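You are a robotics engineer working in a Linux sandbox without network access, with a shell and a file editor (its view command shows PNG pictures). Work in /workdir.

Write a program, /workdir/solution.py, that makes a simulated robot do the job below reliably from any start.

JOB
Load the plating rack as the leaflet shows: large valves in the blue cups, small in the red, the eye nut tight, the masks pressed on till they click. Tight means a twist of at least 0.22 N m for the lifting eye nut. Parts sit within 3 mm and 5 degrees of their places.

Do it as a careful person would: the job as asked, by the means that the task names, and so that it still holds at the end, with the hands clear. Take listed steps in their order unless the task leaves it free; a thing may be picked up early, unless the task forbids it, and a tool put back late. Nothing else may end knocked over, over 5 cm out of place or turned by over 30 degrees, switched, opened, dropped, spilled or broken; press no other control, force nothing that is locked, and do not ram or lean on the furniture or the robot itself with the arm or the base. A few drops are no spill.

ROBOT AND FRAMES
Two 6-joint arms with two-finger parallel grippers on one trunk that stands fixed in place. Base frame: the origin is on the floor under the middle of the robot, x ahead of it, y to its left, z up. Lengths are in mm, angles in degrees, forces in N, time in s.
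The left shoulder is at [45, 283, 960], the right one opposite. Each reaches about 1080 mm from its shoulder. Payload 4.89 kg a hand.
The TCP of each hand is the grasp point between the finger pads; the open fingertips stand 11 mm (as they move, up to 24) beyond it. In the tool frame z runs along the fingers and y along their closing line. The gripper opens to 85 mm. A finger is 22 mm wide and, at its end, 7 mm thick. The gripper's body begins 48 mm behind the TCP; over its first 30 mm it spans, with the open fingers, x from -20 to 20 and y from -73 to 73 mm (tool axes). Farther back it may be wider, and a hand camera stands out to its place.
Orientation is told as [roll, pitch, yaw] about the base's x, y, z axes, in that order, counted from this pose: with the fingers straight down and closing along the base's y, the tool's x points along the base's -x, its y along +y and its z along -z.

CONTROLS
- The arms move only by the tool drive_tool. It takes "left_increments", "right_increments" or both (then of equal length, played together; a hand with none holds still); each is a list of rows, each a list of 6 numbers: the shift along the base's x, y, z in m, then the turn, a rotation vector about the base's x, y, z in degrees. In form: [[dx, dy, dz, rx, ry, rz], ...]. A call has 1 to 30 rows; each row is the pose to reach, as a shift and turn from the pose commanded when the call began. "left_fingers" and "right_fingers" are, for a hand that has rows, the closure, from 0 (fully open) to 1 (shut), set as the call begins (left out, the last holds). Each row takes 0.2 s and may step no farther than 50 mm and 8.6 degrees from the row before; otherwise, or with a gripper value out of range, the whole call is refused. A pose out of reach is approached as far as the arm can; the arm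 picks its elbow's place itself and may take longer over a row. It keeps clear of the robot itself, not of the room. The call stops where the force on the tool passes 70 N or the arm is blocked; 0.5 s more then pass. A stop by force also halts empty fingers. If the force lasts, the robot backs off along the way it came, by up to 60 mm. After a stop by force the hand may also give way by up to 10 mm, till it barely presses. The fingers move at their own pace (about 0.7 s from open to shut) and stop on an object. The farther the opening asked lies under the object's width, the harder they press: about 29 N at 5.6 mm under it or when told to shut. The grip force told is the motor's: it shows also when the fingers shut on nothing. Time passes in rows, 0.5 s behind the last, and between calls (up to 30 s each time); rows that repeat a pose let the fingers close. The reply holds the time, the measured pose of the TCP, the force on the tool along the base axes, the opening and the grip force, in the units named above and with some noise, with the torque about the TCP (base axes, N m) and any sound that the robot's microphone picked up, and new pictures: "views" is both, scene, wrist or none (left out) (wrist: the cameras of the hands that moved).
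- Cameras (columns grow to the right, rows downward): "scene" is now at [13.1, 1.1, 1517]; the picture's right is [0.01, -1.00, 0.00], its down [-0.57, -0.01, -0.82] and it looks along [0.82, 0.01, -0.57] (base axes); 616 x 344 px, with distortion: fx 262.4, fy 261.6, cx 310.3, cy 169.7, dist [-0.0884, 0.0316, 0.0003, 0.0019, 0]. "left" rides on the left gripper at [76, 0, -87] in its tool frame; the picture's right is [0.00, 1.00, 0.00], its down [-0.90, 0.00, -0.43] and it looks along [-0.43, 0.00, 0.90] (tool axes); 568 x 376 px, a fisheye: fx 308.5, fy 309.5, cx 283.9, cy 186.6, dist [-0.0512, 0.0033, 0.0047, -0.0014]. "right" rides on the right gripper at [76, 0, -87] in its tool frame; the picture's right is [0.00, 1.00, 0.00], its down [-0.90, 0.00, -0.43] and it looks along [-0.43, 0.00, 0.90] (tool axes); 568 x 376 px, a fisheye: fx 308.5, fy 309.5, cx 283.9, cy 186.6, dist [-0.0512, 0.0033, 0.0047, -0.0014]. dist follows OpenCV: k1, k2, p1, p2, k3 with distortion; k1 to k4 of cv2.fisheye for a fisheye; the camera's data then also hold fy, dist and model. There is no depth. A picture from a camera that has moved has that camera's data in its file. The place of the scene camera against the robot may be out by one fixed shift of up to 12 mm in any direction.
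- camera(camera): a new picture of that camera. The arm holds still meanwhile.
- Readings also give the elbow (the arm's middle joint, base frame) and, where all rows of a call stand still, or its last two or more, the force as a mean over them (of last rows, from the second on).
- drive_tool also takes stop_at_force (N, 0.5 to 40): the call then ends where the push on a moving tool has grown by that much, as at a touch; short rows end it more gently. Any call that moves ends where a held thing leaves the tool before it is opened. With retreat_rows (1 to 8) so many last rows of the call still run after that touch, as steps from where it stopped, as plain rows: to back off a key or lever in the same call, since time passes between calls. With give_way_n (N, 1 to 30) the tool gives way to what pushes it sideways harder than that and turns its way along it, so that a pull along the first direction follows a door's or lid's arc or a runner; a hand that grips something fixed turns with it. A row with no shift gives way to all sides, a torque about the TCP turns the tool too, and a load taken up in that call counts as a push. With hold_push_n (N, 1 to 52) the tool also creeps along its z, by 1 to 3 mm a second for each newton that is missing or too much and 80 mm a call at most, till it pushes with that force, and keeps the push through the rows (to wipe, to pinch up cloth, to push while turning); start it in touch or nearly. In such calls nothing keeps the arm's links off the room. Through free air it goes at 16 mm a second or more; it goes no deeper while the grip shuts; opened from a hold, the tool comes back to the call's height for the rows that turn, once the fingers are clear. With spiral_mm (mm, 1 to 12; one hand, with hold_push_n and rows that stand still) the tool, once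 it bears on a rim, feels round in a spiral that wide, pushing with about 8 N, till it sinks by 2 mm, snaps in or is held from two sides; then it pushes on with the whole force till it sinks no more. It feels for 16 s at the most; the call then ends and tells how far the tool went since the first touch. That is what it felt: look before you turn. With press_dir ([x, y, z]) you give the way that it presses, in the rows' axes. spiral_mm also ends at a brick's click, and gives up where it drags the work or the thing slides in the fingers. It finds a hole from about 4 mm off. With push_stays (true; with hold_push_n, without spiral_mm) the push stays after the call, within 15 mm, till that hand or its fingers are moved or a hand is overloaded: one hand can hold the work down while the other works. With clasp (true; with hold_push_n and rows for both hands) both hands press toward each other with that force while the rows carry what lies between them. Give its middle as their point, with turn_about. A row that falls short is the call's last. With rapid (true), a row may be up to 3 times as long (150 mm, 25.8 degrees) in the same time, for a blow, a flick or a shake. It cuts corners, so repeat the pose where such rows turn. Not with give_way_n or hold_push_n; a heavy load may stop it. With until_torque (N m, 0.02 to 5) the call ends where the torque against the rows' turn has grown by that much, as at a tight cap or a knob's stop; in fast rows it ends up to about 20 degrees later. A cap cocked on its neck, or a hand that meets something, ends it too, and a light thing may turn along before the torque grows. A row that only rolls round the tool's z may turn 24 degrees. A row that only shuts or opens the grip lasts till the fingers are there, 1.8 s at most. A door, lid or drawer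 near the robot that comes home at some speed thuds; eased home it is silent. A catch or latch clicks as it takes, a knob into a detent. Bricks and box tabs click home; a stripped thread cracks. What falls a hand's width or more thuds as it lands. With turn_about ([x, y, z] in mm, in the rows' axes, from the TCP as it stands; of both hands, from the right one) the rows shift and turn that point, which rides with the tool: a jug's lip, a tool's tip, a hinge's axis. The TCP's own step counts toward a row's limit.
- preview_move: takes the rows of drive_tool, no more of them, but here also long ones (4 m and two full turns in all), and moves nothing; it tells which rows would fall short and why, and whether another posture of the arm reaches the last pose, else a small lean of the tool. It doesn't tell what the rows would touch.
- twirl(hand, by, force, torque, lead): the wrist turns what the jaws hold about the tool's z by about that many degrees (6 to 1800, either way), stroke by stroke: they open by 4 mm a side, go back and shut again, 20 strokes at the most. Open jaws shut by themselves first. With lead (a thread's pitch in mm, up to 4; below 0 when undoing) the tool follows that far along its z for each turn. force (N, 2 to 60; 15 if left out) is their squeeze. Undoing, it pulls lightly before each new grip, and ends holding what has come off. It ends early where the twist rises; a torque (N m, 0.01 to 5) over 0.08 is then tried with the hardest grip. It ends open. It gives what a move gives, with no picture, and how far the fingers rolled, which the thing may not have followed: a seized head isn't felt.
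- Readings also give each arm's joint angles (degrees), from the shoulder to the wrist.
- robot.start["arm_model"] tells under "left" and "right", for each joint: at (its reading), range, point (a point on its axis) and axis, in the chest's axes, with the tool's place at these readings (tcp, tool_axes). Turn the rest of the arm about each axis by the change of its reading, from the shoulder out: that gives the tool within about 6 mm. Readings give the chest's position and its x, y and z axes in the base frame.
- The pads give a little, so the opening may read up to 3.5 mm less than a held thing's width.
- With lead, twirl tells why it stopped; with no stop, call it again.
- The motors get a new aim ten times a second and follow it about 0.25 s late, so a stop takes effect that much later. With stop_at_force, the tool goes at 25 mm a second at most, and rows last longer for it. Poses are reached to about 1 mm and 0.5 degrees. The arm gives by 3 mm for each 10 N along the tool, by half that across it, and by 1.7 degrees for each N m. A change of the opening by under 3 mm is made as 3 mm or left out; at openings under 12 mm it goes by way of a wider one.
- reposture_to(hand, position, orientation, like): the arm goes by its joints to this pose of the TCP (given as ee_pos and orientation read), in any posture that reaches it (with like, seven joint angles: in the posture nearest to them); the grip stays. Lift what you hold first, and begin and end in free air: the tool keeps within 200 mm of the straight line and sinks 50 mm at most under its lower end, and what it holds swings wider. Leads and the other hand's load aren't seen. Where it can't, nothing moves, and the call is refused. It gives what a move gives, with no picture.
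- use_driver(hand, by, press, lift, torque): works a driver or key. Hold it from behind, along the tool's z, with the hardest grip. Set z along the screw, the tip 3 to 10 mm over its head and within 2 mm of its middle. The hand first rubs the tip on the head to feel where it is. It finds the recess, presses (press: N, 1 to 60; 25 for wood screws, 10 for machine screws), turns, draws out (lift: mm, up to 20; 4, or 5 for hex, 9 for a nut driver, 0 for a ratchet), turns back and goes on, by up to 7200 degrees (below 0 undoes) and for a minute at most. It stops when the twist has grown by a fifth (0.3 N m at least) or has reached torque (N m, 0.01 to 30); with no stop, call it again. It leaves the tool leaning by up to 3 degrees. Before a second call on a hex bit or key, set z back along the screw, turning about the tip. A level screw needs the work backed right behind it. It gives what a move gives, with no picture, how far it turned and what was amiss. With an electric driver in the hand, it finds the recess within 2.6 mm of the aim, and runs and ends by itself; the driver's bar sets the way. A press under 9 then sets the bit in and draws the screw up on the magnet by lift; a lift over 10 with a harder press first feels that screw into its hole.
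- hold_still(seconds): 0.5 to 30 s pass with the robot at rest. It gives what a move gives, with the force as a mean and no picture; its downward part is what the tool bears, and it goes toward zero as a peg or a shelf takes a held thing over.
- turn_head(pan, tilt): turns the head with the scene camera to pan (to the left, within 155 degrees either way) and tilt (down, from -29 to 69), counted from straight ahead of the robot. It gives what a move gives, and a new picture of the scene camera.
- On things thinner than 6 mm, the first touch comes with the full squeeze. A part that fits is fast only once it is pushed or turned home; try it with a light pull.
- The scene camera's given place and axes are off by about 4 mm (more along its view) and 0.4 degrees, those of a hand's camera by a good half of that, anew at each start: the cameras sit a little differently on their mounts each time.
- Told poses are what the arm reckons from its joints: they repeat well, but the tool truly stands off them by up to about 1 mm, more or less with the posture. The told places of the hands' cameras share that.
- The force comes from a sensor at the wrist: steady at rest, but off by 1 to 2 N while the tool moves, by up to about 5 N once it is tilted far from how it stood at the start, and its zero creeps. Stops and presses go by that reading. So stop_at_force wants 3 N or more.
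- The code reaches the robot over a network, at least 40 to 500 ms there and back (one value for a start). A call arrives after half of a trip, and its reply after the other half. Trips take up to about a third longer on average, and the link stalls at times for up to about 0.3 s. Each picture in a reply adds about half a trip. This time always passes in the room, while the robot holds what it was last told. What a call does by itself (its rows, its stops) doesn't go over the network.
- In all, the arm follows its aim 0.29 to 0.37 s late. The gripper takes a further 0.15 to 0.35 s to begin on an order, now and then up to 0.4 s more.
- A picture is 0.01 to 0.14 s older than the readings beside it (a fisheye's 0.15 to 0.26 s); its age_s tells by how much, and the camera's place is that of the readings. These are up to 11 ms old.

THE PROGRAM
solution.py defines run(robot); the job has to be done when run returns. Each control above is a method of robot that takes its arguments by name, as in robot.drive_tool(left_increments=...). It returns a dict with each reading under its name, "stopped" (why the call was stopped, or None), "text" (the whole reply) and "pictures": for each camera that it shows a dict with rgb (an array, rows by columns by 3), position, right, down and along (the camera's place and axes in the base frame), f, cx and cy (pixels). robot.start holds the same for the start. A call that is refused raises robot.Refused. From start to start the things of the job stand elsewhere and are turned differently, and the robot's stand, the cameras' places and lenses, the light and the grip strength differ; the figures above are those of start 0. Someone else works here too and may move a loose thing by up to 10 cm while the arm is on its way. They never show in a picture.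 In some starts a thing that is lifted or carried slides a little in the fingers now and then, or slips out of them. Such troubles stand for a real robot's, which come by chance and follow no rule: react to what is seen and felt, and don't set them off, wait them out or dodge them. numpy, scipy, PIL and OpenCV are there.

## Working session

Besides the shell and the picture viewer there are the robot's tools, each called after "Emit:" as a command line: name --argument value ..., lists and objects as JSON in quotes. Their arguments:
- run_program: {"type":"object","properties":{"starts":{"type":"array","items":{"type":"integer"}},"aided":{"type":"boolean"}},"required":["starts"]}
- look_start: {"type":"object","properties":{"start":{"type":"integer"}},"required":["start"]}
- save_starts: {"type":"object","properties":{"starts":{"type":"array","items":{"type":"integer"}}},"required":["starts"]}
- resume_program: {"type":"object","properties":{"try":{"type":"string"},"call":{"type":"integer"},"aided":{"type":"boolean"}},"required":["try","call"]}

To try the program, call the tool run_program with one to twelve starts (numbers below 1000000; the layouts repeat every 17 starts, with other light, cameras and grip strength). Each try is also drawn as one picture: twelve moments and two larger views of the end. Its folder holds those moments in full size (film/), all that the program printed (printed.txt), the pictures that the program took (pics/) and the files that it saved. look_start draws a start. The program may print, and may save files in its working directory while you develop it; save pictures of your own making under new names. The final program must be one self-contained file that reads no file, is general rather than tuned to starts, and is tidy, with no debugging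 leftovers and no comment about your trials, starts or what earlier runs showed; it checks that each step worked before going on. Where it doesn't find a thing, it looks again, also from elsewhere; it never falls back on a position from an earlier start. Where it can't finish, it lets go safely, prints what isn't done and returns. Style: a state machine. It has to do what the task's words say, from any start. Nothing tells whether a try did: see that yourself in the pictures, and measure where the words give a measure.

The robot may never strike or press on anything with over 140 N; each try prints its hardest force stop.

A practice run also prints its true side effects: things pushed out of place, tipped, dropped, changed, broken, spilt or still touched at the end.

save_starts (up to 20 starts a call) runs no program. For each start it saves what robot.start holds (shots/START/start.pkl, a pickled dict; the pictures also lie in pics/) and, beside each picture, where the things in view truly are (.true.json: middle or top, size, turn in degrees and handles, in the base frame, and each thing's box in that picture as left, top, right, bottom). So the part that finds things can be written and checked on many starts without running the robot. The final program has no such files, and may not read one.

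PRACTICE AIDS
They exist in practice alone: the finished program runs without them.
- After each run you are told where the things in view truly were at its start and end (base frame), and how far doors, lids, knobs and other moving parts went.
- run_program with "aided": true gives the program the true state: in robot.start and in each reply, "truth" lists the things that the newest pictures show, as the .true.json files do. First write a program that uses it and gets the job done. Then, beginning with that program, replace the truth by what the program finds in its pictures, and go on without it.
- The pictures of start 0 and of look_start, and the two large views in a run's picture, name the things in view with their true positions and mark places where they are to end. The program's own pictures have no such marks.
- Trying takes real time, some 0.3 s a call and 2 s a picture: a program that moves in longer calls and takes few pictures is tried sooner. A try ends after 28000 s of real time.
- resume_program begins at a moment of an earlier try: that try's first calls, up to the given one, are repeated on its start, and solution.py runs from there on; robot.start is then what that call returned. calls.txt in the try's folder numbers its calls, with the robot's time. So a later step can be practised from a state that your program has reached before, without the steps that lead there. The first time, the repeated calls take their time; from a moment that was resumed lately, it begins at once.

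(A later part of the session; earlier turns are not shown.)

```bash
cd /workdir; cat src/50_job*
```

```text
# ---------------------------------------------------------------- the job

WORK_PLACE = np.array([690.0, 0.0])     # near enough for both hands to work there with upright fingers
SIDE_PLACES = np.array([(x, y) for x in (675.0, 620.0) for y in (280.0, 350.0, 210.0, 420.0, 490.0)])
PARK = np.array([560.0, 400.0, 1040.0])
STATIONS = ([(830, 320, 15), (830, 210, 15)], [(640, 150, 0), (640, 270, 0)], [(800, 470, 15), (860, 120, 15)])
TRAVEL_HEIGHT = 200.0                   # of an empty hand's TCP over the bench
OPENING = 16.0                          # how much wider than a part the fingers come and go
NARROW_OPENING = 10.0                   # the same for a fallen part, which may lie close by something
LOW_THINGS = 32.0                       # the height of the tray's wall, and of all that lies about
EYE_OPENING = 48.0                      # lets the fingers turn round the eye nut's ring
MOST_TILT = 20
NUDGES = [(0, 0), (1.2, 0), (-1.2, 0), (0, 1.1), (0, -1.1), (2.4, 0), (-2.4, 0)]
TIGHT_TORQUE = 0.33                     # the twist asked for, with a margin for the thread's friction
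MOST_SETBACKS = 24                      # at any one step


@dataclass(frozen=True)
class Seat:
    """Where a part belongs on the rack."""
    kind: Kind
    height: float
    entry: float            # how far above its seat the part first meets the rack
    cup: int = None

    @property
    def pose(self):
        return Pose(at_height(ORIGIN if self.cup is None else cup_centre(self.cup), self.height))


SLEEVE_SEAT = Seat(SLEEVE, FOOT_TOP, POST_TOP - FOOT_TOP)
VALVE_SEATS = [Seat(kind, FOOT_TOP, CUP_DEPTH, cup)
               for first, kind in enumerate((LARGE_VALVE, SMALL_VALVE)) for cup in range(first, 8, 2)]
HUB_SEAT = Seat(SPIDER, SPIDER_SEAT, POST_TOP - SPIDER_SEAT)
EYE_SEAT = Seat(NUT, NUT_SEAT, POST_TOP - NUT_SEAT)
MASK_SEATS = [Seat(MASK, STEM_TOP - 16, 16, cup) for cup in range(8)]
SEATS = [SLEEVE_SEAT, *VALVE_SEATS, HUB_SEAT, EYE_SEAT, *MASK_SEATS]


class State(Enum):
    FETCH_FOOT = auto()
    CALIBRATE = auto()
    PICK = auto()
    STAND_UP = auto()
    PLACE = auto()
    TIGHTEN = auto()
    PRESS = auto()
    CHECK = auto()
    RECOVER = auto()
    FINISH = auto()
    DONE = auto()


class Job:
    def __init__(self, robot):
        self.robot = robot
        self.arms = [Arm(robot, "right"), Arm(robot, "left")]
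        self.arm = self.arms[0]         # the one at work
        self.state = State.FETCH_FOOT
        self.setbacks = 0
        self.calibrated = False
        self.at_rack = False            # whether the present part has been brought to its seat
        self.foot = None
        self.eye = None                 # the nut's pose on the foot, once its thread has caught
        self.seated = []
        self.loose = []                 # the parts that were seen standing about
        self.fallen = []                # and those that seem to lie, to be dealt with first
        self.blocked = []               # the pinches that have not reached a fallen part

    def run(self):
        steps = {State.FETCH_FOOT: self.fetch_foot, State.CALIBRATE: self.calibrate_hands, State.PICK: self.pick,
                 State.STAND_UP: self.stand_up, State.PLACE: self.place, State.TIGHTEN: self.tighten,
                 State.PRESS: self.press, State.CHECK: self.check, State.RECOVER: self.recover,
                 State.FINISH: self.finish}
        while self.state is not State.DONE:
            snapshot(self)  #dbg
            try:
                self.state = steps[self.state]()
            except (Trouble, self.robot.Refused) as trouble:
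                print(f"{self.state.name}: {trouble}")
                dbg('TROUBLE', self.state.name, trouble)  #dbg
                self.state = State.RECOVER
            if self.state in (State.RECOVER, State.STAND_UP):
                self.setbacks += 1
                if self.setbacks > MOST_SETBACKS:
                    self.state = State.FINISH if self.setbacks < 1.5 * MOST_SETBACKS else State.DONE
        missing = [seat.kind.name for seat in SEATS if seat not in self.seated]
        print(f"Not done: {', '.join(missing)}." if missing else "The rack is loaded.")

    @property
    def seat(self):
        """The first open seat in the leaflet's order."""
        return next((seat for seat in SEATS if seat not in self.seated), None)

    # ---- getting about

    def arm_for(self, point):
        return min(self.arms, key=lambda arm: flat_distance(arm.shoulder, point))

    def park(self, arm):
        parked = Pose(PARK * [1, arm.outward, 1], attitude(0))
        if np.linalg.norm(arm.aim.p - parked.p) > 10:
            self.cross(arm, parked, TRAVEL_HEIGHT, FULL_GAP)

    def cross(self, arm, goal, height, gap=None):
        """Up, over and down to the goal, passing at least height over the bench."""
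        level = arm.bench + height
        if arm.aim.p[2] < level - 1:
            arm.move(Pose(at_height(arm.aim.p, level), arm.aim.R), speed=BRISK)
        over = Pose(at_height(goal.p, max(level, goal.p[2])), goal.R)
        arm.move(over, speed=BRISK if arm.kind else FAST, gap=gap)
        if goal.p[2] < level:
            arm.move(goal, speed=BRISK)

    def travel(self, arm, goal, gap=FULL_GAP):
        for other in self.arms:
            if other is not arm:
                self.park(other)
        self.cross(arm, goal, TRAVEL_HEIGHT, gap)

    # ---- finding things

    def station_views(self, arm, station):
        """Looks from each place of a station, turned a little differently after each setback."""
        views, yaw = [], arm.outward * wrap(7 * self.setbacks, 32)
        for x, y, tilt in station:
            self.travel(arm, Pose([x, arm.outward * y, arm.bench + 235], attitude(yaw, tilt)))
            views.append(arm.look())
        return views

    def find_foot(self, arm, near):
        for station in ([(near[0] - 70, arm.outward * near[1] + 60, 5)], *STATIONS):
            found = find([FOOT], self.station_views(arm, station), arm.bench)
            if found:
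                return found[0]
        raise Trouble("the rack's foot is not to be seen")

    def survey(self, arm, station):
        """Adds what one hand sees from a station to the loose parts."""
        views = self.station_views(arm, station)
        keep('survey', views)  #dbg
        seen = [part for part in find(PARTS, views, arm.bench)
                if part.pose.p[1] * arm.outward > -20 and flat_distance(part.pose.p, self.foot.p) > FOOT_RADIUS]
        for part in seen: dbg('  found', part.kind.name, part.pose, part.score, tru(part.kind.name.split()[-1], part.pose.p))  #dbg
        self.loose = distinct(seen + self.loose)

    def survey_fallen(self, arm, station, kind):
        """What one hand takes for fallen parts, with a third look from nearer the robot."""
        x, y, tilt = np.mean(station, 0)
        views = self.station_views(arm, [*station, (x - 80, y, tilt)])
        keep('fallen survey', views)  #dbg
        stemlike = [part for part in self.loose if kind in VALVES and part.kind in (SPIDER, NUT)]
        found = [part for part in find_fallen(kind, views, arm.bench)
                 if all(flat_distance(part.middle, other.middle) > other.kind.radius + 15 for other in stemlike)][:4]
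        for part in found: dbg('  fallen', part.kind.name, part.middle, part.pose.lean, part.score, tru(kind.name.split()[-1], part.middle))  #dbg
        return found

    def seek(self, kind):
        """A loose part of this kind, or else a fallen one, with a hand standing over it."""
        places = [(arm, station) for station in STATIONS for arm in self.arms[::-1 if kind in VALVES else 1]]
        surveys, searches = list(places), list(places) if kind in FALLEN else []
        for _ in range(60):
            guess = next(iter(self.fallen + [part for part in self.loose if part.kind is kind]), None)
            if guess:
                (self.fallen if guess.has_fallen else self.loose).remove(guess)
                self.arm = self.arm_for(guess.middle)
                part = (self.look_at_fallen if guess.has_fallen else self.close_look)(self.arm, guess)
                if part:
                    return part
            elif surveys:
                self.survey(*surveys.pop(0))
            elif searches:
                self.fallen = self.survey_fallen(*searches.pop(0), kind)
        self.setbacks += MOST_SETBACKS // 3
        raise Trouble(f"no {kind.name} is to be seen")

    def part_in(self, seat):
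        return Part(seat.kind, self.foot @ seat.pose)

    @property
    def foot_columns(self):
        x, y, z = self.foot.p
        return [(x, y, z + FOOT_TOP, FOOT_RADIUS), (x, y, z + POST_TOP, 5)]

    def obstacles(self, but):
        """The rack and all parts but the one with this pose, as upright cylinders."""
        if not self.calibrated:
            return []
        others = [part for part in self.loose + self.fallen[:1] if flat_distance(part.pose.p, but.p) > 8]
        return self.foot_columns + [part.column for part in (*others, *map(self.part_in, self.seated))]

    def grasp_attitude(self, arm, kind, pose):
        """The most upright hand that reaches a part and keeps clear of its neighbours, or None."""
        radial = bearing(pose.p - arm.shoulder)
        yaws, liked = [radial + by for by in range(-90, 91, 15)], radial + wrap(75 * self.setbacks, 180)
        if kind in (NUT, NUT_BY_RIM):
            yaws = [pose.yaw + by + (90 if kind is NUT else 0) for by in (0, 180)]
        obstacles, options = self.obstacles(pose), []
        for yaw in (wrap(yaw) for yaw in yaws if abs(wrap(yaw)) < MOST_YAW):
            for tilt in range(0, 1 if kind is NUT else 51, 5):
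                tool = Pose(pose.p + kind.grip_height * UP, attitude(yaw, tilt))
                for share, cost in ((0.985, 0), (0.996, 25)):
                    if all(arm.reaches(tool.raised(up), share) for up in (0, 40 if tilt > MOST_TILT else 140)):
                        room = clearances(tool, arm.balls(tool, kind.grip_width + OPENING), obstacles)
                        tight = np.clip(6 - room, 0, None).sum()
                        options.append((cost + tilt + 0.03 * abs(yaw - liked) + 6 * tight, yaw, tilt))
        dbg('attitude', np.array(min(options, default=0)))  #dbg
        return attitude(*min(options)[1:]) if options else None

    def lifted_clear(self, tool, pose):
        """The tool pose raised till the open hand clears what stands about."""
        balls, obstacles = hand_balls(FULL_GAP), self.obstacles(pose)
        return next(tool.raised(up) for up in range(0, 300, 10) if clearance(tool.raised(up), balls, obstacles) > 10)

    def close_look(self, arm, guess):
        """Two looks from near by; gives the part with the hand standing over it, or None."""
        kind, pose = guess.kind, guess.pose
        for _ in range(3):
            R = self.grasp_attitude(arm, NUT_BY_RIM if kind is NUT else kind, pose)
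            if R is None:
                return None
            hover = Pose(pose.p + (kind.height + 10) * UP - 38 * R[:, 2], R)
            back = unit(at_height(arm.shoulder - pose.p, 0))
            aside = Pose(hover.p + 60 * R[:, 1] * np.sign(R[1, 1] * arm.outward) + 20 * UP + 15 * back, R)
            self.travel(arm, self.lifted_clear(aside, pose))
            views = [arm.look()]
            arm.move(self.lifted_clear(hover, pose), speed=BRISK)
            views.append(arm.look())
            part = clearest(fit_standing(alike, views, pose, arm.bench) for alike in kind.alike)[0]
            dbg('close', part.kind.name, part.pose, part.score, tru(kind.name.split()[-1], part.pose.p))  #dbg
            keep('close ' + kind.name, views, part=part.pose)  #dbg
            if part.kind is kind and part.is_seen and flat_distance(part.pose.p, pose.p) < 15:
                return part
            near = [part for part in find(kind.alike, views, arm.bench)
                    if not self.calibrated or flat_distance(part.pose.p, self.foot.p) > FOOT_RADIUS]
            poses = [part.pose for part in near if part.kind is kind]
            if not poses:
                return None
            pose = min(poses, key=lambda other: flat_distance(other.p, pose.p))
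        return None

    def look_at_fallen(self, arm, guess):
        """Looks from above and from either side of a fallen part; gives it, or None."""
        radial = bearing(guess.middle - arm.shoulder)
        hovers = [Pose(guess.middle - R @ [25, 0, 90], R) for R in (attitude(radial, tilt) for tilt in range(0, 41, 5))]
        hover = next((pose for pose in hovers if arm.reaches(pose.raised(30), 0.96)), hovers[-1])
        views = []
        for offset in (40 * guess.pose.R[:, 1], -40 * guess.pose.R[:, 1], 35 * heading(bearing(guess.pose.R[:, 2]))):
            self.travel(arm, self.lifted_clear(Pose(hover.p + offset, hover.R), guess.pose))
            views.append(arm.look())
        found = find_fallen(guess.kind, views, arm.bench, guess)
        keep('fallen close', views, at=Pose(guess.middle), guess=guess.pose)  #dbg
        for part in found: dbg('  close fallen', part.kind.name, part.middle, bearing(part.pose.R[:, 2]), part.pose.lean, part.score, tru(guess.kind.name.split()[-1], part.middle))  #dbg
        return found[0] if found else None

    def sight_foot(self, arm, view):
        filled = [seat.cup for seat in self.seated]
        foot = Pose(at_height(self.foot.p, arm.bench), turn(self.foot.yaw * UP))
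        foot, score = fit([view], lambda eye: foot_outline(eye, filled), foot, [9, 9, 0.5, 0, 0, 20])
        dbg('foot', foot, score)  #dbg
        if score < 0.35:
            raise Trouble("the rack is not where it was")
        self.foot = foot

    def sight_held(self, arm, view):
        kind = arm.kind
        lean = kind.grip_height / 150
        spread = [0.6, 0.6, 0.2, lean, lean, 4 if kind.period else 0]
        seen, score = fit([view], kind.outline, view.tool @ arm.held, spread, (4, 3, 2, 2), kind.grip_height)
        dbg('held', kind.name, seen, 'shift', seen.p - (view.tool @ arm.held).p, score, tru(kind.name.split()[-1], seen.p))  #dbg
        keep('held ' + kind.name, [view], part=seen, foot=self.foot)  #dbg
        arm.held = view.tool.inverse() @ seen

    def shows_seated(self, arm, seat):
        """Whether a look from where the hand stands shows the part in its seat."""
        view = arm.look()
        self.sight_foot(arm, view)
        wanted = self.foot @ seat.pose
        outline = stem_outline if seat in VALVE_SEATS else seat.kind.outline
        seen, score = fit([view], outline, wanted, [1, 1, 0, 0, 0, 3 if seat.kind.period else 0])
        dbg('seated', seat.kind.name, seen, 'off', seen.p - wanted.p, score, tru(seat.kind.name.split()[-1], seen.p))  #dbg
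        keep('seated ' + seat.kind.name, [view], part=seen, foot=self.foot)  #dbg
        return score > 0.45 and flat_distance(seen.p, wanted.p) < 2.5

    def is_seated(self, arm, seat):
        """Looks at a seat from two sides; a part with a free top is also felt for."""
< truncated lines 287-377 >
...arm, goal):
        """Lowers the held part till it rests, with the tool about at the goal, and lets go."""
        force = 12 if arm.kind is FOOT else 5
        if not arm.move(goal.raised(10), speed=SLOW, stop_at_force=force):
            arm.feel_down(goal.raised(-6), force, 12)
        dbg('set down over', arm.pose.p - goal.p, arm.force)  #dbg
        self.let_go(arm)

    def set_foot_down(self, arm):
        foot = arm.aim @ arm.held
        self.set_down(arm, arm.aim.raised(arm.bench - foot.p[2]))
        return Pose(at_height(foot.p, arm.bench), turn(foot.yaw * UP))

    def side_place(self, arm, rest, obstacles):
        """A free place for the held part to rest like this; a lying one is turned handy for being stood up."""
        options = []
        for rank, spot in enumerate(SIDE_PLACES * [1, arm.outward]):
            for yaw in range(-120, 121, 15):
                by = wrap(yaw - tool_yaw(rest.R @ arm.held.R.T))
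                pose = Pose(at_height(spot, arm.bench), turn(by * UP)) @ rest
                x, y, _, radius = Part(arm.kind, pose).column
                tool = pose @ arm.held.inverse()
                room = min(clearance(tool, arm.balls(tool, arm.width + OPENING), obstacles) + 40,
                           *(flat_distance((x, y), other) - other[3] - radius for other in obstacles))
                awkward = 0.3 * abs(wrap(by - 45 * arm.outward)) if rest.lean else 0.1 * abs(yaw)
                options.append((2 * rank + awkward - 2 * min(room, 50), pose))
        return min(options, key=lambda option: option[0])[1]

    def set_aside(self, arm, kind, rest=None):
        """Puts the held part, which is of this kind, on a free spot of the bench and notes it there."""
        obstacles = self.obstacles(arm.aim @ arm.held)
        rest = rest or (Pose(ORIGIN) if can_stand(arm.held, arm.width) else lying_on_bench(kind))
        part = Part(kind, self.side_place(arm, rest, obstacles))
        goal = part.pose @ arm.held.inverse()
        tallest = max((other.column[2] for other in self.loose if other.pose.p[1] * arm.outward > 0), default=0)
        obstacles.append(floor_at(max(tallest, arm.bench + LOW_THINGS)))
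        balls = np.vstack([hand_balls(arm.width), [(*arm.held.place(up * UP), 12) for up in (0, kind.height)]])
        way = [between(arm.aim, goal, share) for share in np.linspace(0, 1, 12)]
        height = next(height for height in range(60, 400, 10) if all(
            clearance(Pose(at_height(tool.p, arm.bench + height), tool.R), balls, obstacles) > 5 for tool in way))
        dbg('aside', part.pose, goal, height)  #dbg
        arm.move(arm.aim.raised(20), speed=40)
        self.cross(arm, Pose(at_height(goal.p, min(arm.bench + height, goal.p[2] + 45)), goal.R), height)
        self.set_down(arm, goal)
        (self.fallen if part.has_fallen else self.loose).insert(0, part)

    def free_hand(self, arm):
        """Puts down what the hand holds and takes the hand away."""
        if arm.kind is FOOT:
            self.set_foot_down(arm)
        elif arm.kind and (arm.clicked or arm.kind is NUT and self.eye):
            self.let_go(arm)
        elif arm.kind:
            self.set_aside(arm, NUT if arm.kind is NUT_BY_RIM else arm.kind)
        elif arm.gap < 60 and arm.aim.p[2] < arm.bench + TRAVEL_HEIGHT - 1:
            arm.set_gap(arm.gap + 10)
        self.park(arm)

    # ---- fitting parts to the rack

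    @property
    def clear_of_rack(self):
        """How high over the bench a part passes the rack."""
        return (NUT_SEAT + NUT.height if self.eye else POST_TOP) + 14

    def tool_at(self, arm, seat):
        """The tool pose that has the held part in its seat."""
        yaw = -20 * arm.outward
        if seat.kind is NUT:
            yaw = 110
        elif seat.kind is MASK:
            yaw = wrap(self.foot.yaw + 45 * seat.cup - 15, 180) + 15
        upright = Pose(ORIGIN, turn((yaw - tool_yaw(arm.held.R.T)) * UP))
        goal = self.foot @ seat.pose
        if seat.kind is SPIDER:
            upright = SPIDER.turned_like(Pose(ORIGIN, goal.R), upright)
        return Pose(goal.p, upright.R) @ arm.held.inverse()

    def bring(self, arm, seat):
        """Carries the held part to just over its seat; gives the tool pose that seats it."""
        over = self.clear_of_rack - seat.height
        above = self.tool_at(arm, seat).raised(over)
        self.cross(arm, above, above.p[2] - arm.bench)
        for heights in ((over, seat.entry + 8), ()):
            view = arm.look()
            self.sight_foot(arm, view)
            self.sight_held(arm, view)
            goal = self.tool_at(arm, seat)
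            if heights:
                arm.move(*map(goal.raised, heights), speed=70)
        return goal

    def approach(self, arm, seat, goal):
        arm.move(goal.raised(seat.entry + 3), speed=SLOW)
        arm.aim = arm.pose

    def slide_onto_post(self, arm, seat, goal):
        self.approach(arm, seat, goal)
        for _ in range(4):
            short = arm.feel_down(goal.raised(-2), 5, 16) - 2
            dbg('short', short, 'off', arm.pose.p - goal.p, arm.force, arm.read('ft_torque'))  #dbg
            if short < 12:
                return
            arm.push_down(8, spiral_mm=2)
            goal = Pose(at_height(arm.pose.p, goal.p[2]), goal.R)
        raise Trouble(f"the {seat.kind.name} does not go onto the post")

    def feel_into_seat(self, arm, seat, goal):
        for nudge in NUDGES:
            nudged = Pose(at_height(goal.place([*nudge, 0]), goal.p[2]), goal.R)
            self.approach(arm, seat, nudged)
            arm.feel_down(nudged.raised(0 if seat.kind is MASK else -2), 12 if seat.kind is MASK else 5)
            dbg('short', arm.pose.p[2] - goal.p[2], 'off', arm.pose.p - goal.p, arm.force, arm.read('ft_torque'))  #dbg
            if arm.pose.p[2] - goal.p[2] < seat.entry / 2:
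                return
            arm.move(arm.aim.raised(4), speed=SLOW)
        raise Trouble(f"the {seat.kind.name} does not go into its seat")

    def start_thread(self, arm, goal):
        self.approach(arm, EYE_SEAT, goal)
        arm.feel_down(goal.raised(EYE_SEAT.entry - 9), 4, 6)
        dbg('nut over seat', arm.pose.p - goal.p, arm.force)  #dbg
        arm.roll(200, 12, hold_push_n=4, until_torque=0.15)
        dbg('nut over seat', arm.pose.p - goal.p, arm.force, arm.read('ft_torque'))  #dbg
        eye = self.foot.inverse() @ arm.pose @ arm.held
        if not arm.move(arm.pose.raised(5), speed=5, stop_at_force=8):
            raise Trouble("the eye nut's thread has not caught")
        self.eye = Pose(at_height(ORIGIN, eye.p[2]), turn(eye.yaw * UP))

    def grip_eye(self, arm):
        """Takes the ring of the nut on the post anew, with the hand turned back for another stroke."""
        eye = self.foot @ self.eye
        grip = Pose(eye.p + NUT.grip_height * UP, attitude(wrap(eye.yaw + 90 - 40, 180) + 40))
        if arm.kind:
            arm.release(EYE_OPENING)
            arm.move(Pose(grip.p, attitude(tool_yaw(arm.aim.R))))
            back = tool_yaw(grip.R) - tool_yaw(arm.aim.R)
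            if abs(back) > 0.5:
                arm.roll(-back)
        else:
            self.travel(arm, grip.raised(45), EYE_OPENING)
            arm.feel_down(grip, 7, SLOW)
        arm.take(NUT, eye, NUT.grip_width)

    def turn_eye(self, arm, by, step, **options):
        try:
            return arm.roll(by, step, **options)
        finally:
            eye = self.foot.inverse() @ arm.pose @ arm.held
            self.eye = Pose(at_height(ORIGIN, eye.p[2]), turn(eye.yaw * UP))
            dbg('nut over seat', eye.p - EYE_SEAT.pose.p, arm.force, arm.read('ft_torque'))  #dbg

    # ---- the states

    def fetch_foot(self):
        arm = self.arms[0]
        self.park(self.arms[1])
        seen = self.close_look(arm, self.find_foot(arm, (850, -30)))
        if not seen:
            raise Trouble("the foot is not where it was")
        foot = seen.pose
        if flat_distance(foot.p, WORK_PLACE) > 25:
            self.grasp(arm, FOOT, foot)
            goal = Pose(at_height(WORK_PLACE, arm.aim.p[2] + 16), arm.aim.R)
            arm.move(arm.aim.raised(16), goal, speed=75)
            foot = self.set_foot_down(arm)
        self.foot = foot
        return State.CALIBRATE

    def calibrate_hands(self):
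        """Each hand looks at the foot from four sides and touches its post."""
        for arm in self.arms[::-1]:
            views = []
            for x, y, z, yaw in ((-25, 0, 160, 95), (-25, 0, 160, -15), (-25, 0, 160, -125), (20, 35, 160, -50)):
                goal = Pose(at_height(self.foot.p, arm.bench) + [x, arm.outward * y, z], attitude(arm.outward * yaw))
                if views:
                    arm.move(goal)
                else:
                    self.travel(arm, goal)
                views.append(arm.look())
            keep('calib', views)  #dbg
            rough = calibrate(views, arm.bench, 0)
            if rough is None:
                raise Trouble("the looks at the foot do not agree")
            over = self.touch(arm, rough[1].p + POST_TOP * UP)
            if abs(over) > 5:
                raise Trouble("the fingers missed the post")
            arm.bench = rough[1].p[2] + over
            arm.mount, self.foot = calibrate(views, arm.bench, 0) or rough
        self.calibrated, self.setbacks = True, 0
        return State.PICK

    def pick(self):
        """Takes the next part with a fairly upright hand; a far one is first set down nearer."""
        kind, self.at_rack = self.seat.kind, False
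        for _ in range(3):
            part, arm = self.seek(kind), self.arm
            if part.has_fallen:
                self.fallen = [part]
                return State.STAND_UP
            by_rim = kind is NUT and self.grasp_attitude(arm, kind, part.pose) is None
            self.grasp(arm, NUT_BY_RIM if by_rim else kind, part.pose)
            if part.is_inverted:
                self.set_aside(arm, kind, Pose(5 * UP, attitude(0, -55) @ arm.held.R))
                return State.RECOVER
            if not by_rim and 180 - arm.aim.lean < MOST_TILT + 2:
                return State.PLACE
            self.set_aside(arm, kind)
        raise Trouble(f"the {kind.name} stays too far off")

    def stand_up(self):
        """One move towards standing a fallen part up: clearing the way to it, laying it handier, or raising it."""
        arm, part = self.arm, self.fallen[0]
        pinch, in_the_way = self.choose_pinch(arm, part)
        if in_the_way:
            self.clear_away(arm, in_the_way[0])
            return State.PICK
        self.blocked.append(pinch)
        if self.pick_up_fallen(arm, part, pinch):
            self.fallen, self.blocked = [], []
            self.set_aside(arm, part.kind)
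        return State.PICK

    def place(self):
        arm, seat, self.at_rack = self.arm, self.seat, True
        goal = self.bring(arm, seat)
        if seat.kind is NUT:
            self.start_thread(arm, goal)
            return State.TIGHTEN
        if seat.cup is None:
            self.slide_onto_post(arm, seat, goal)
        else:
            self.feel_into_seat(arm, seat, goal)
        self.let_go(arm)
        return State.PRESS if seat.kind is MASK else State.CHECK

    def tighten(self):
        """Runs the nut down in half turns, then twists it tight and feels that it sits on the hub."""
        arm = self.arm
        for _ in range(20):
            self.grip_eye(arm)
            idle = arm.twist
            if self.turn_eye(arm, tool_yaw(arm.aim.R) + 90, 6, hold_push_n=3, until_torque=0.12):
                break
        else:
            raise Trouble("the eye nut keeps turning")
        for _ in range(15):
            self.turn_eye(arm, 2, 1)
            if arm.twist - idle > TIGHT_TORQUE:
                break
        else:
            raise Trouble("the eye nut has not come tight")
        self.let_go(arm)
        if abs(self.touch(arm, self.foot.place((NUT_SEAT + NUT.height) * UP))) > 2.5:
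            raise Trouble("the eye nut does not sit on the hub")
        return self.step_done()

    def press(self):
        """Presses a mask with the shut fingertips till it clicks."""
        arm = self.arm
        if not arm.clicked:
            top = self.foot.place(self.seat.pose.p + MASK.height * UP)
            home = Pose(top + FINGERTIP * UP, attitude(tool_yaw(arm.aim.R)))
            arm.set_gap(0)
            arm.move(Pose(at_height(home.p, arm.aim.p[2]), home.R))
            arm.feel_down(home.raised(-2), 5, 15)
            dbg('mask top', arm.pose.p - home.p, arm.force)  #dbg
            for force in (22, 36, 52):
                arm.push_down(force, 6)
                dbg('mask top', arm.pose.p - home.p, arm.force, arm.clicked)  #dbg
                if arm.clicked:
                    break
            over = arm.pose.p[2] - home.p[2]
            arm.move(home.raised(15), speed=60)
            if not arm.clicked and not -3 < over < 0.5:
                raise Trouble("the mask has not clicked home")
        return State.CHECK

    def check(self):
        arm, seat = self.arm, self.seat
        arm.move(arm.aim.raised(15), gap=FULL_GAP)
        if not (self.shows_seated(arm, seat) or self.is_seated(arm, seat)):
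            raise Trouble(f"the {seat.kind.name} is not in its seat")
        return self.step_done()

    def step_done(self):
        self.seated.append(self.seat)
        self.setbacks = 0
        return State.PICK if self.seat else State.FINISH

    def review_valves(self, arm):
        """Sees which valves still stand in their cups, and whether one lies across the foot."""
        self.seated = [seat for seat in self.seated if seat not in VALVE_SEATS or self.is_seated(arm, seat)]
        x, y = self.foot.p[0], self.foot.p[1] * arm.outward
        found = self.survey_fallen(arm, [(x + 20, y + 55, 0), (x + 20, y - 55, 0)], SMALL_VALVE)
        self.fallen += [part for part in found if flat_distance(part.middle, self.foot.p) < FOOT_RADIUS + 40]

    def recover(self):
        """Frees the hands, looks about anew and sees how far the step has got."""
        for arm in self.arms:
            self.free_hand(arm)
        if not self.calibrated:
            return State.FETCH_FOOT
        arm, seat = self.arm, self.seat
        if not seat:
            return State.FINISH
        self.foot = FOOT.turned_like(self.find_foot(arm, self.foot.p).pose, self.foot)
        if seat.kind is NUT and self.eye:
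            return State.TIGHTEN
        if self.at_rack and seat.kind is not NUT and self.is_seated(arm, seat):
            return State.PRESS if seat.kind is MASK else self.step_done()
        if seat in VALVE_SEATS or seat is HUB_SEAT:
            self.review_valves(arm)
        for station in STATIONS[:2]:
            self.survey(arm, station)
        return State.PICK

    def finish(self):
        for arm in self.arms:
            self.free_hand(arm)
        return State.DONE


def run(robot):
    Job(robot).run()
```

```bash
cd /workdir; sed -n 284,380p src/50_job.py
```

```text
    def is_seated(self, arm, seat):
        """Looks at a seat from two sides; a part with a free top is also felt for."""
        top = self.foot.place(seat.pose.p + seat.kind.height * UP)
        for yaw in (0, 60):
            self.travel(arm, Pose(top + 50 * UP, attitude(arm.outward * yaw)))
            if self.shows_seated(arm, seat):
                return True
        return seat.cup is not None and abs(self.touch(arm, top)) < 2.5

    # ---- handling

    def touch(self, arm, top):
        """Feels with the shut fingertips how far above this point a top lies."""
        goal = Pose(top + FINGERTIP * UP, attitude(tool_yaw(arm.aim.R)))
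        arm.move(goal.raised(22), gap=0, speed=BRISK)
        over = arm.feel_down(goal.raised(-6), 5, CREEP) - 6
        dbg('touch', over, arm.force)  #dbg
        arm.move(goal.raised(max(over, 0) + 22), speed=BRISK)
        return over

    def grasp(self, arm, kind, pose):
        """Takes a standing part that the hand has just looked at."""
        R = self.grasp_attitude(arm, kind, pose)
        if R is None:
            raise Trouble(f"the {kind.name} is out of reach")
        over = Pose(pose.p + (kind.height + 30) * UP, R)
        arm.move(Pose(at_height(over.p, max(over.p[2], arm.aim.p[2])), R), over, speed=BRISK,
                 gap=kind.grip_width + OPENING * (2 if kind is FOOT else 1))
        if arm.feel_down(Pose(pose.p + kind.grip_height * UP, R), 7, SLOW) > 2:
            raise Trouble(f"the fingers met something over the {kind.name}")
        arm.take(kind, pose, kind.grip_width)
        arm.held.p[1] = 0
        arm.move(arm.aim.raised(16), speed=SLOW)

    def choose_pinch(self, arm, part):
        """The best way to take a fallen part, and the standing parts that are in that way."""
        free = [seat for seat in self.seated if seat in VALVE_SEATS and HUB_SEAT not in self.seated]
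        movable = self.loose + [self.part_in(seat) for seat in free]
        fixed = self.foot_columns + [self.part_in(seat).column for seat in self.seated if seat not in free]
        radial, options = bearing(part.middle - arm.shoulder), []
        for pinch in pinches(part):
            tool, yaw = pinch.tool, tool_yaw(pinch.tool.R)
            if max(abs(yaw), abs(yaw - radial)) > MOST_YAW or not arm.reaches(tool, 0.996):
                continue
            balls = arm.balls(tool, pinch.hold[1] + NARROW_OPENING)
            rack = clearances(tool, balls, fixed)
            over_bench = clearance(tool, balls[balls[:, 3] > 27], [floor_at(arm.bench)])
            if min(*rack[1:], over_bench) < 1:
                continue
            room = clearances(tool, balls, [other.column for other in movable])
            cost = (0.3 * (180 - tool.lean) + 3 * FALLEN[part.kind].holds.index(pinch.hold) + 2 * abs(pinch.skew)
                    + (25 + 10 * self.setbacks) * (not can_stand(tool.inverse() @ pinch.pose, pinch.hold[1]))
                    + 8 * np.clip(5 - np.r_[rack, room], 0, 5).sum() + 3 * max(0, LOW_THINGS - over_bench)
                    + sum(45 * (pinch.hold == tried.hold) + 15 * (tool.R[:, 2] @ tried.tool.R[:, 2] > 0.93)
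                          for tried in self.blocked))
            options.append((cost, pinch, [other for other, apart in zip(movable, room) if apart < 2]))
        if not options:
            raise Trouble(f"the fallen {part.kind.name} is out of reach")
        dbg('pinch', *[(round(c), p.hold, p.skew, round(tool_yaw(p.tool.R)), round(180 - p.tool.lean), len(b)) for c, p, b in sorted(options, key=lambda o: o[0])[:3]])  #dbg
        return min(options, key=lambda option: option[0])[1:]

    def clear_away(self, arm, part):
        """Sets aside a part that stands in the way, even a valve that is in its cup."""
        if part in self.loose:
            self.loose.remove(part)
            part = self.close_look(arm, part)
        else:
            self.seated = [seat for seat in self.seated if flat_distance(self.part_in(seat).pose.p, part.pose.p) > 1]
            self.travel(arm, Pose(part.pose.p + (part.kind.height + 50) * UP, attitude(0)))
        if part:
            self.grasp(arm, part.kind, part.pose)
            self.set_aside(arm, part.kind)

    def pick_up_fallen(self, arm, part, pinch):
        """Feels its way down to a fallen part and lifts it; tells whether the fingers got there."""
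        tool, width = pinch.tool, pinch.hold[1]
        self.travel(arm, Pose(at_height(tool.p, arm.bench + TRAVEL_HEIGHT), tool.R), width + NARROW_OPENING)
        if not arm.move(tool.raised(50), tool.raised(16), speed=SLOW, stop_at_force=7):
            arm.feel_down(tool, 5)
        dbg('pinch over', arm.pose.p - tool.p, arm.force)  #dbg
        if arm.pose.p[2] - tool.p[2] > 2.5:
            arm.move(arm.aim.raised(25), speed=SLOW)
            return False
        arm.take(part.kind, pinch.pose, width)
        arm.move(arm.aim.raised(30), speed=SLOW)
        return True

    def let_go(self, arm):
        top = (arm.aim @ arm.held).place(arm.kind.height * UP)
        arm.release(arm.width + OPENING)
        arm.move(arm.aim.raised(max(top[2] - arm.aim.p[2], -10) + 32), speed=60)

    def set_down(self, arm, goal):
        """Lowers the held part till it rests, with the tool about at the goal, and lets go."""
        force = 12 if arm.kind is FOOT else 5
        if not arm.move(goal.raised(10), speed=SLOW, stop_at_force=force):
```

```bash
cd /workdir; cat src/20_parts.py
```

```text
# ---------------------------------------------------------------- the parts (mm, origin under the middle)

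ORIGIN = np.zeros(3)
CUP_CIRCLE = 60.0
FOOT_RADIUS, FOOT_TOP, CUP_DEPTH, POST_TOP = 85.0, 12.0, 6.0, 117.0
SLEEVE_LENGTH, VALVE_LENGTH, HUB_LENGTH, MASK_LENGTH = 58.0, 104.0, 34.0, 23.0
STEM_RADIUS = 3.3
TRAY_FLOOR, PLATE_TOP = 4.0, 8.0
SPIDER_SEAT = FOOT_TOP + SLEEVE_LENGTH
NUT_SEAT = SPIDER_SEAT + HUB_LENGTH
STEM_TOP = FOOT_TOP + VALVE_LENGTH


def cup_centre(cup):
    """Cups are numbered round the foot; the even ones are blue."""
    return CUP_CIRCLE * heading(45 * cup) + FOOT_TOP * UP


def foot_outline(eye, filled=()):
    pieces = [rim(eye, FOOT_TOP * UP, FOOT_RADIUS, GREEN, False, count=96)]
    for cup in range(8):
        colour, outer = (BLUE, 22.0) if cup % 2 == 0 else (RED, 18.0)
        pieces.append(cylinder(eye, cup_centre(cup), outer, CUP_DEPTH, colour))
        if cup not in filled:
            pieces.append(cylinder(eye, cup_centre(cup), outer - 3.25, CUP_DEPTH, colour, bore=True))
    edges = Edges.join(pieces)
    return edges.only(~behind(eye, edges.points, ORIGIN, 7, POST_TOP))


def bare_foot_outline(eye):
    return Edges.join([foot_outline(eye), flanks(eye, 30 * UP, 5, 70, RED, 35), flanks(eye, 106 * UP, 4, 9, RED, 9)])


def sleeve_outline(eye):
    top = SLEEVE_LENGTH * UP
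    return Edges.join([rim(eye, top, 11, None), rim(eye, top, 5.5, BRIGHT, False, True, 24),
                       flanks(eye, ORIGIN, 11, SLEEVE_LENGTH, None), rim(eye, ORIGIN, 11, None, True)])


def stem_outline(eye):
    return Edges.join([flanks(eye, 24 * UP, STEM_RADIUS, 70, None, 12),
                       rim(eye, VALVE_LENGTH * UP, STEM_RADIUS, None, False, count=12)])


def valve_outline(radius):
    def outline(eye):
        head = cylinder(eye, ORIGIN, radius, 1.3, None, count=48)
        return Edges.join([head.only(~behind(eye, head.points, ORIGIN, STEM_RADIUS + 1, VALVE_LENGTH)),
                           stem_outline(eye)])
    return outline


def spider_outline(eye):
    pieces = []
    for arm in range(8):
        way = heading(45 * arm)
        ring = cylinder(eye, CUP_CIRCLE * way, 9.3, 5.5, None, count=20)
        pieces.append(ring.only(ring.out @ way > -0.7))
        for out in (heading(45 * arm + 90), heading(45 * arm - 90)):
            points = np.linspace(24, 46, 4)[:, None] * way + 3.2 * out
            points = points + 5.3 * UP * ((eye - points) @ out < 0)[:, None]
            pieces.append(Edges(points, np.tile(way, (4, 1)), np.tile(out, (4, 1)), None))
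    star = Edges.join(pieces)
    return Edges.join([star.only(~behind(eye, star.points, ORIGIN, 13, HUB_LENGTH)),
                       rim(eye, HUB_LENGTH * UP, 12, None, count=24), flanks(eye, 12 * UP, 12, 20, None, 4)])


def nut_ring(eye):
    """The nut's ring stands in the y-z plane."""
    angles = np.radians(np.arange(-30, 211, 12))
    radial = np.stack([0 * angles, np.cos(angles), np.sin(angles)], 1)
    return wire(eye, 31 * UP + 13.8 * radial, np.cross([1, 0, 0], radial), 3.5, YELLOW)


def nut_outline(eye):
    return Edges.join([nut_ring(eye), flanks(eye, ORIGIN, 11.3, 10, YELLOW, 4), rim(eye, ORIGIN, 11.3, YELLOW, True)])


def mask_outline(eye):
    return Edges.join([rim(eye, ORIGIN, 6.45, YELLOW, True, count=24), flanks(eye, ORIGIN, 6.45, 20, YELLOW, 6),
                       rim(eye, 20.7 * UP, 6.45, None, False, count=24)])


# ---------------------------------------------------------------- where parts may be in a picture

ROUGH_BENCH = 740.0
BENCH_AREA = np.array([[540.0, -640.0], [1200.0, 640.0]])
CELL = 1.5


def in_reach(point):
    return (540 < point[0]) & (point[0] < 1110) & (abs(point[1]) < 640)


def flatten(view, z):
    """The picture as a map of the level plane at z, and which of its cells are in sight."""
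    x, y = np.meshgrid(*(np.arange(low, high, CELL) for low, high in BENCH_AREA.T), indexing="ij")
    points = np.stack([x, y, np.full_like(x, z)], -1)
    pixels = view.project(points)
    return view.sample(pixels), view.shows(pixels) & ~view.behind_fingers(points) & in_reach(points.T).T


def channel(image, colour):
    return image @ np.array(colour, np.float32)


def peaks(score, count, floor, apart=9):
    """The cells of a map's highest local maxima."""
    cells = np.argwhere((score >= cv2.dilate(score, np.ones((apart, apart), np.uint8))) & (score > floor))
    return [tuple(cell) for cell in cells[np.argsort(-score[tuple(cells.T)])[:count]]]


def cell_pose(cell, z, yaw=0.0):
    return Pose(at_height(BENCH_AREA[0] + CELL * np.array(cell), z), turn(yaw * UP))


def stencil(radius):
    steps = CELL * np.arange(-int(radius / CELL), int(radius / CELL) + 1)
    return np.stack(np.meshgrid(steps, steps, indexing="ij"), -1)


def correlate(image, pattern):
    pattern = cv2.GaussianBlur(pattern.astype(np.float32), (0, 0), 0.8)
    half = len(pattern) // 2
    padded = cv2.copyMakeBorder(image, half, half, half, half, cv2.BORDER_REPLICATE)
    return cv2.matchTemplate(padded, pattern, cv2.TM_CCOEFF_NORMED)


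def turned_guesses(image, seen, pattern, yaws, z, floor):
    scores = np.array([correlate(image, pattern(yaw)) for yaw in yaws])
    return [cell_pose(cell, z, yaws[scores[(slice(None), *cell)].argmax()])
            for cell in peaks(scores.max(0) * seen, 3, floor, 31)]


def guess_foot(view, bench):
    def pattern(yaw):
        rings = np.zeros(stencil(84).shape)
        for cup in range(8):
            distance = np.linalg.norm(stencil(84) - CUP_CIRCLE * heading(yaw + 45 * cup)[:2], axis=-1)
            rings[..., cup % 2] += np.abs(distance - (16.5 if cup % 2 else 20.5)) < 2.5
        return rings

    image, seen = flatten(view, bench + FOOT_TOP + CUP_DEPTH / 2)
    colours = np.clip(np.dstack([channel(image, BLUE), channel(image, RED)]), -10, 60)
    return turned_guesses(colours, seen, pattern, np.arange(0, 90, 7.5), bench, 0.15)


def guess_spider(view, bench):
    def pattern(yaw):
        grid, star = stencil(74), 0
        for arm in range(8):
            along, across = (grid @ heading(yaw + 45 * arm + side)[:2] for side in (0, 90))
            eye = np.abs(np.hypot(along - CUP_CIRCLE, across) - 7) < 2.8
            star = star | eye | ((along > 0) & (along < 53) & (np.abs(across) < 3.7))
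        return star

    image, seen = flatten(view, bench + 4)
    return turned_guesses(channel(image, GREEN), seen, pattern, np.arange(0, 45, 5.0), bench, 0.25)


def guess_sleeve(view, bench):
    distance = np.linalg.norm(stencil(12), axis=-1)
    pattern = np.where(distance < 5, 0.0, np.where(distance < 11, 1.0, 0.7))
    image, seen = flatten(view, bench + SLEEVE_LENGTH)
    grey = channel(image, BRIGHT)
    contrast = cv2.blur(grey, (15, 15)) - cv2.blur(grey, (3, 3))
    return [cell_pose(cell, bench) for cell in peaks(correlate(grey, pattern) * seen * (contrast > 12), 10, 0.45)]


def guess_valves(radius):
    def guess(view, bench):
        image, seen = flatten(view, bench + TRAY_FLOOR)
        grey = np.log(channel(image, BRIGHT) + 15)
        slope = np.dstack([cv2.Sobel(grey, -1, 0, 1), cv2.Sobel(grey, -1, 1, 0)])
        score = np.zeros(grey.shape, np.float32)
        for angle in range(0, 360, 15):
            way, side = heading(angle)[:2], heading(angle + 90)[:2]
            edge = np.clip(np.abs(channel(slope, way)) - np.abs(channel(slope, side)), 0, 0.5) * seen
            score += np.roll(edge, -np.rint(radius / CELL * way).astype(int), (0, 1)) / 12
        return [cell_pose(cell, bench + TRAY_FLOOR) for cell in peaks(score, 14, 0.3, 15)]
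    return guess


def yellow_pixels(view):
    red, green, blue = np.moveaxis(cv2.GaussianBlur(view.rgb, (0, 0), 0.7), -1, 0)
    return ((green - blue > 0.36 * (green + blue) + 6) & (red > green) & (green > 0.55 * red)).astype(np.uint8)


def guess_masks(view, bench):
    depth = cv2.distanceTransform(yellow_pixels(view), cv2.DIST_L2, 5)
    middles = [view.on_plane(cell[::-1], bench + PLATE_TOP + 10)
               for cell in peaks(cv2.GaussianBlur(depth, (0, 0), 2), 30, 1.5, 7)]
    return [Pose(at_height(middle, bench + PLATE_TOP)) for middle in middles]


def guess_nut(view, bench):
    closed = cv2.morphologyEx(yellow_pixels(view), cv2.MORPH_CLOSE, np.ones((5, 5), np.uint8))
    _, _, boxes, centres = cv2.connectedComponentsWithStats(closed)
    guesses = []
    for box, centre in zip(boxes[1:], centres[1:]):
        middle = view.on_plane(centre, bench + 23)
        area = box[cv2.CC_STAT_AREA] * (np.linalg.norm(middle - view.camera.p) / view.focal[0]) ** 2
        if 330 < area < 2500:
            guesses += [Pose(at_height(middle, bench), turn(yaw * UP)) for yaw in range(0, 180, 30)]
    return guesses


@dataclass(frozen=True)
class Kind:
    name: str
    outline: Callable
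    guess: Callable
    height: float
    radius: float
    grip_height: float      # of the TCP over the part's underside
    grip_width: float
    least: float = 0.4      # the agreement from which it counts as seen
    period: float = 0.0     # the turn that leaves it alike; 0 if it is round
    shelf: float = 0.0      # the height of the tray or plate that it comes on

    @property
    def alike(self):
        """The kinds that it may be taken for, itself among them."""
        return VALVES if self in VALVES else (self,)

    def turned_like(self, pose, other):
        """Of the poses that look alike, the one whose yaw is nearest to the other's."""
        by = other.yaw - pose.yaw
        return Pose(pose.p, pose.R @ turn((by - wrap(by, self.period) if self.period else by) * UP))


FOOT = Kind("foot", foot_outline, guess_foot, POST_TOP, FOOT_RADIUS, 88, 10, least=0.3, period=90)
SLEEVE = Kind("sleeve", sleeve_outline, guess_sleeve, SLEEVE_LENGTH, 11, 64, 22)
LARGE_VALVE = Kind("large valve", valve_outline(18), guess_valves(18), VALVE_LENGTH, 18, 101, 7, shelf=TRAY_FLOOR)
SMALL_VALVE = Kind("small valve", valve_outline(14), guess_valves(14), VALVE_LENGTH, 14, 101, 7, shelf=TRAY_FLOOR)
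SPIDER = Kind("spider", spider_outline, guess_spider, HUB_LENGTH, 69.5, 35, 24, least=0.5, period=45)
NUT = Kind("eye nut", nut_outline, guess_nut, 48.5, 17.5, 43, 8, least=0.36, period=180)
NUT_BY_RIM = replace(NUT, grip_height=37, grip_width=35)
MASK = Kind("mask", mask_outline, guess_masks, MASK_LENGTH, 6.5, 33, 13, least=0.56, shelf=PLATE_TOP)
VALVES = (LARGE_VALVE, SMALL_VALVE)
PARTS = (SLEEVE, *VALVES, SPIDER, NUT, MASK)


@dataclass(frozen=True, eq=False)
class Part:
    """A part as it was seen."""
    kind: Kind
    pose: Pose
    score: float = 1.0
    is_inverted: bool = False

    @property
    def is_seen(self):
        return self.score > self.kind.least

    @property
    def has_fallen(self):
        return self.pose.lean > 35

    @property
    def middle(self):
        return self.pose.place(self.kind.height / 2 * UP)

    @property
    def column(self):
        """An upright cylinder round what is tall of it: x, y, top and radius."""
        if self.has_fallen:
            return (*self.middle[:2], self.middle[2] + self.kind.radius, self.kind.height / 2)
        radius = STEM_RADIUS if self.kind in VALVES else self.kind.radius
        return (*self.pose.p[:2], self.pose.p[2] + self.kind.height, radius)

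    def overlaps(self, other):
        cores = [12 if part.kind is SPIDER else part.kind.radius for part in (self, other)]
        return flat_distance(self.middle, other.middle) < 0.8 * sum(cores)


def shows_hollow(views, pose):
    """Whether a standing mask has its dark opening on top."""
    ring = np.array([heading(angle) for angle in range(0, 360, 30)])
    top = pose.place(MASK_LENGTH * UP + np.array([1.2 * ring, 4.8 * ring]))
    shades = [view.sample(view.project(top))[..., 0].mean(1) for view in views]
    return np.mean([middle / around for middle, around in shades]) < 0.8


def fit_standing(kind, views, guess, bench):
    """A part standing near a guess, on the bench or on its shelf."""
    spread = np.array([9, 9, 5 if kind is FOOT or len(views) > 1 else 0, 0, 0, 20 if kind.period else 0])
    pose, score = fit(views, kind.outline, guess, spread, (7, 4, 3, 2))
    if kind is FOOT:
        return Part(kind, pose, score)
    level = min((bench, bench + kind.shelf), key=lambda z: abs(pose.p[2] - z) + 0.75 * abs(guess.p[2] - z))
    if abs(pose.p[2] - level) > 5 or score < 0.8 * kind.least:
        return Part(kind, pose, 0.0)
    settled, second = fit(views, kind.outline, Pose(at_height(pose.p, level), pose.R), spread * [1, 1, 0, 1, 1, 1])
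    score = max(score, second)
    if kind in VALVES:
        score = min(score, 0.1 + agreement([Match(view, stem_outline, pose, 2) for view in views], pose))
    return Part(kind, settled, score, kind is MASK and shows_hollow(views, settled))


def clearest(parts):
    return sorted(parts, key=lambda part: -part.score)


def distinct(parts):
    """Of parts seen in one place, only the first."""
    kept = []
    for part in parts:
        if not any(part.overlaps(other) for other in kept):
            kept.append(part)
    return kept


def find(kinds, views, bench):
    """The standing parts that the views agree on, the clearest first."""
    found = []
    for kind in kinds:
        for guess in [guess for view in views for guess in kind.guess(view, bench)]:
            if in_reach(guess.p) and not any(part.score > 0.7 and flat_distance(part.pose.p, guess.p) < 6
                                             for part in found):
                found.append(fit_standing(kind, views, guess, bench))
    return distinct(clearest(part for part in found if part.is_seen))


def calibrate(views, bench, bench_spread):
    """The camera's mount and the foot's pose that fit several views of the foot, or None."""
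    sightings = [find([FOOT], [view], bench) for view in views]
    if not all(sightings):
        return None
    poses = [found[0].pose for found in sightings]
    foot = Pose(at_height(poses[0].p, bench), poses[0].R)
    matches = [Match(view, foot_outline, FOOT.turned_like(pose, foot), 3) for view, pose in zip(views, poses)]

    def misfits(x):
        for view in views:
            view.set_mount(x[6:])
        return np.concatenate([match.misfit(foot.moved(x[:6])) for match in matches])

    x = np.zeros(12)
    for reach in (20, 6, 3, 2, 2):
        spread = [20, 20, bench_spread, 0.1, 0.1, 20] + [2.5] * 3 + [0.3] * 3
        x = solve(misfits, np.concatenate([match.weight for match in matches]), x, spread, reach / 2)
        misfits(x)
        if reach <= 6:
            matches = [Match(view, bare_foot_outline, foot.moved(x[:6]), 3) for view in views]
    dbg('calib', x[6:], foot.moved(x[:6]), np.array([agreement([m], foot.moved(x[:6])) for m in matches]))  #dbg
    if min(agreement([match], foot.moved(x[:6])) for match in matches) < 0.45:
        return None
    return x[6:], foot.moved(x[:6])
```

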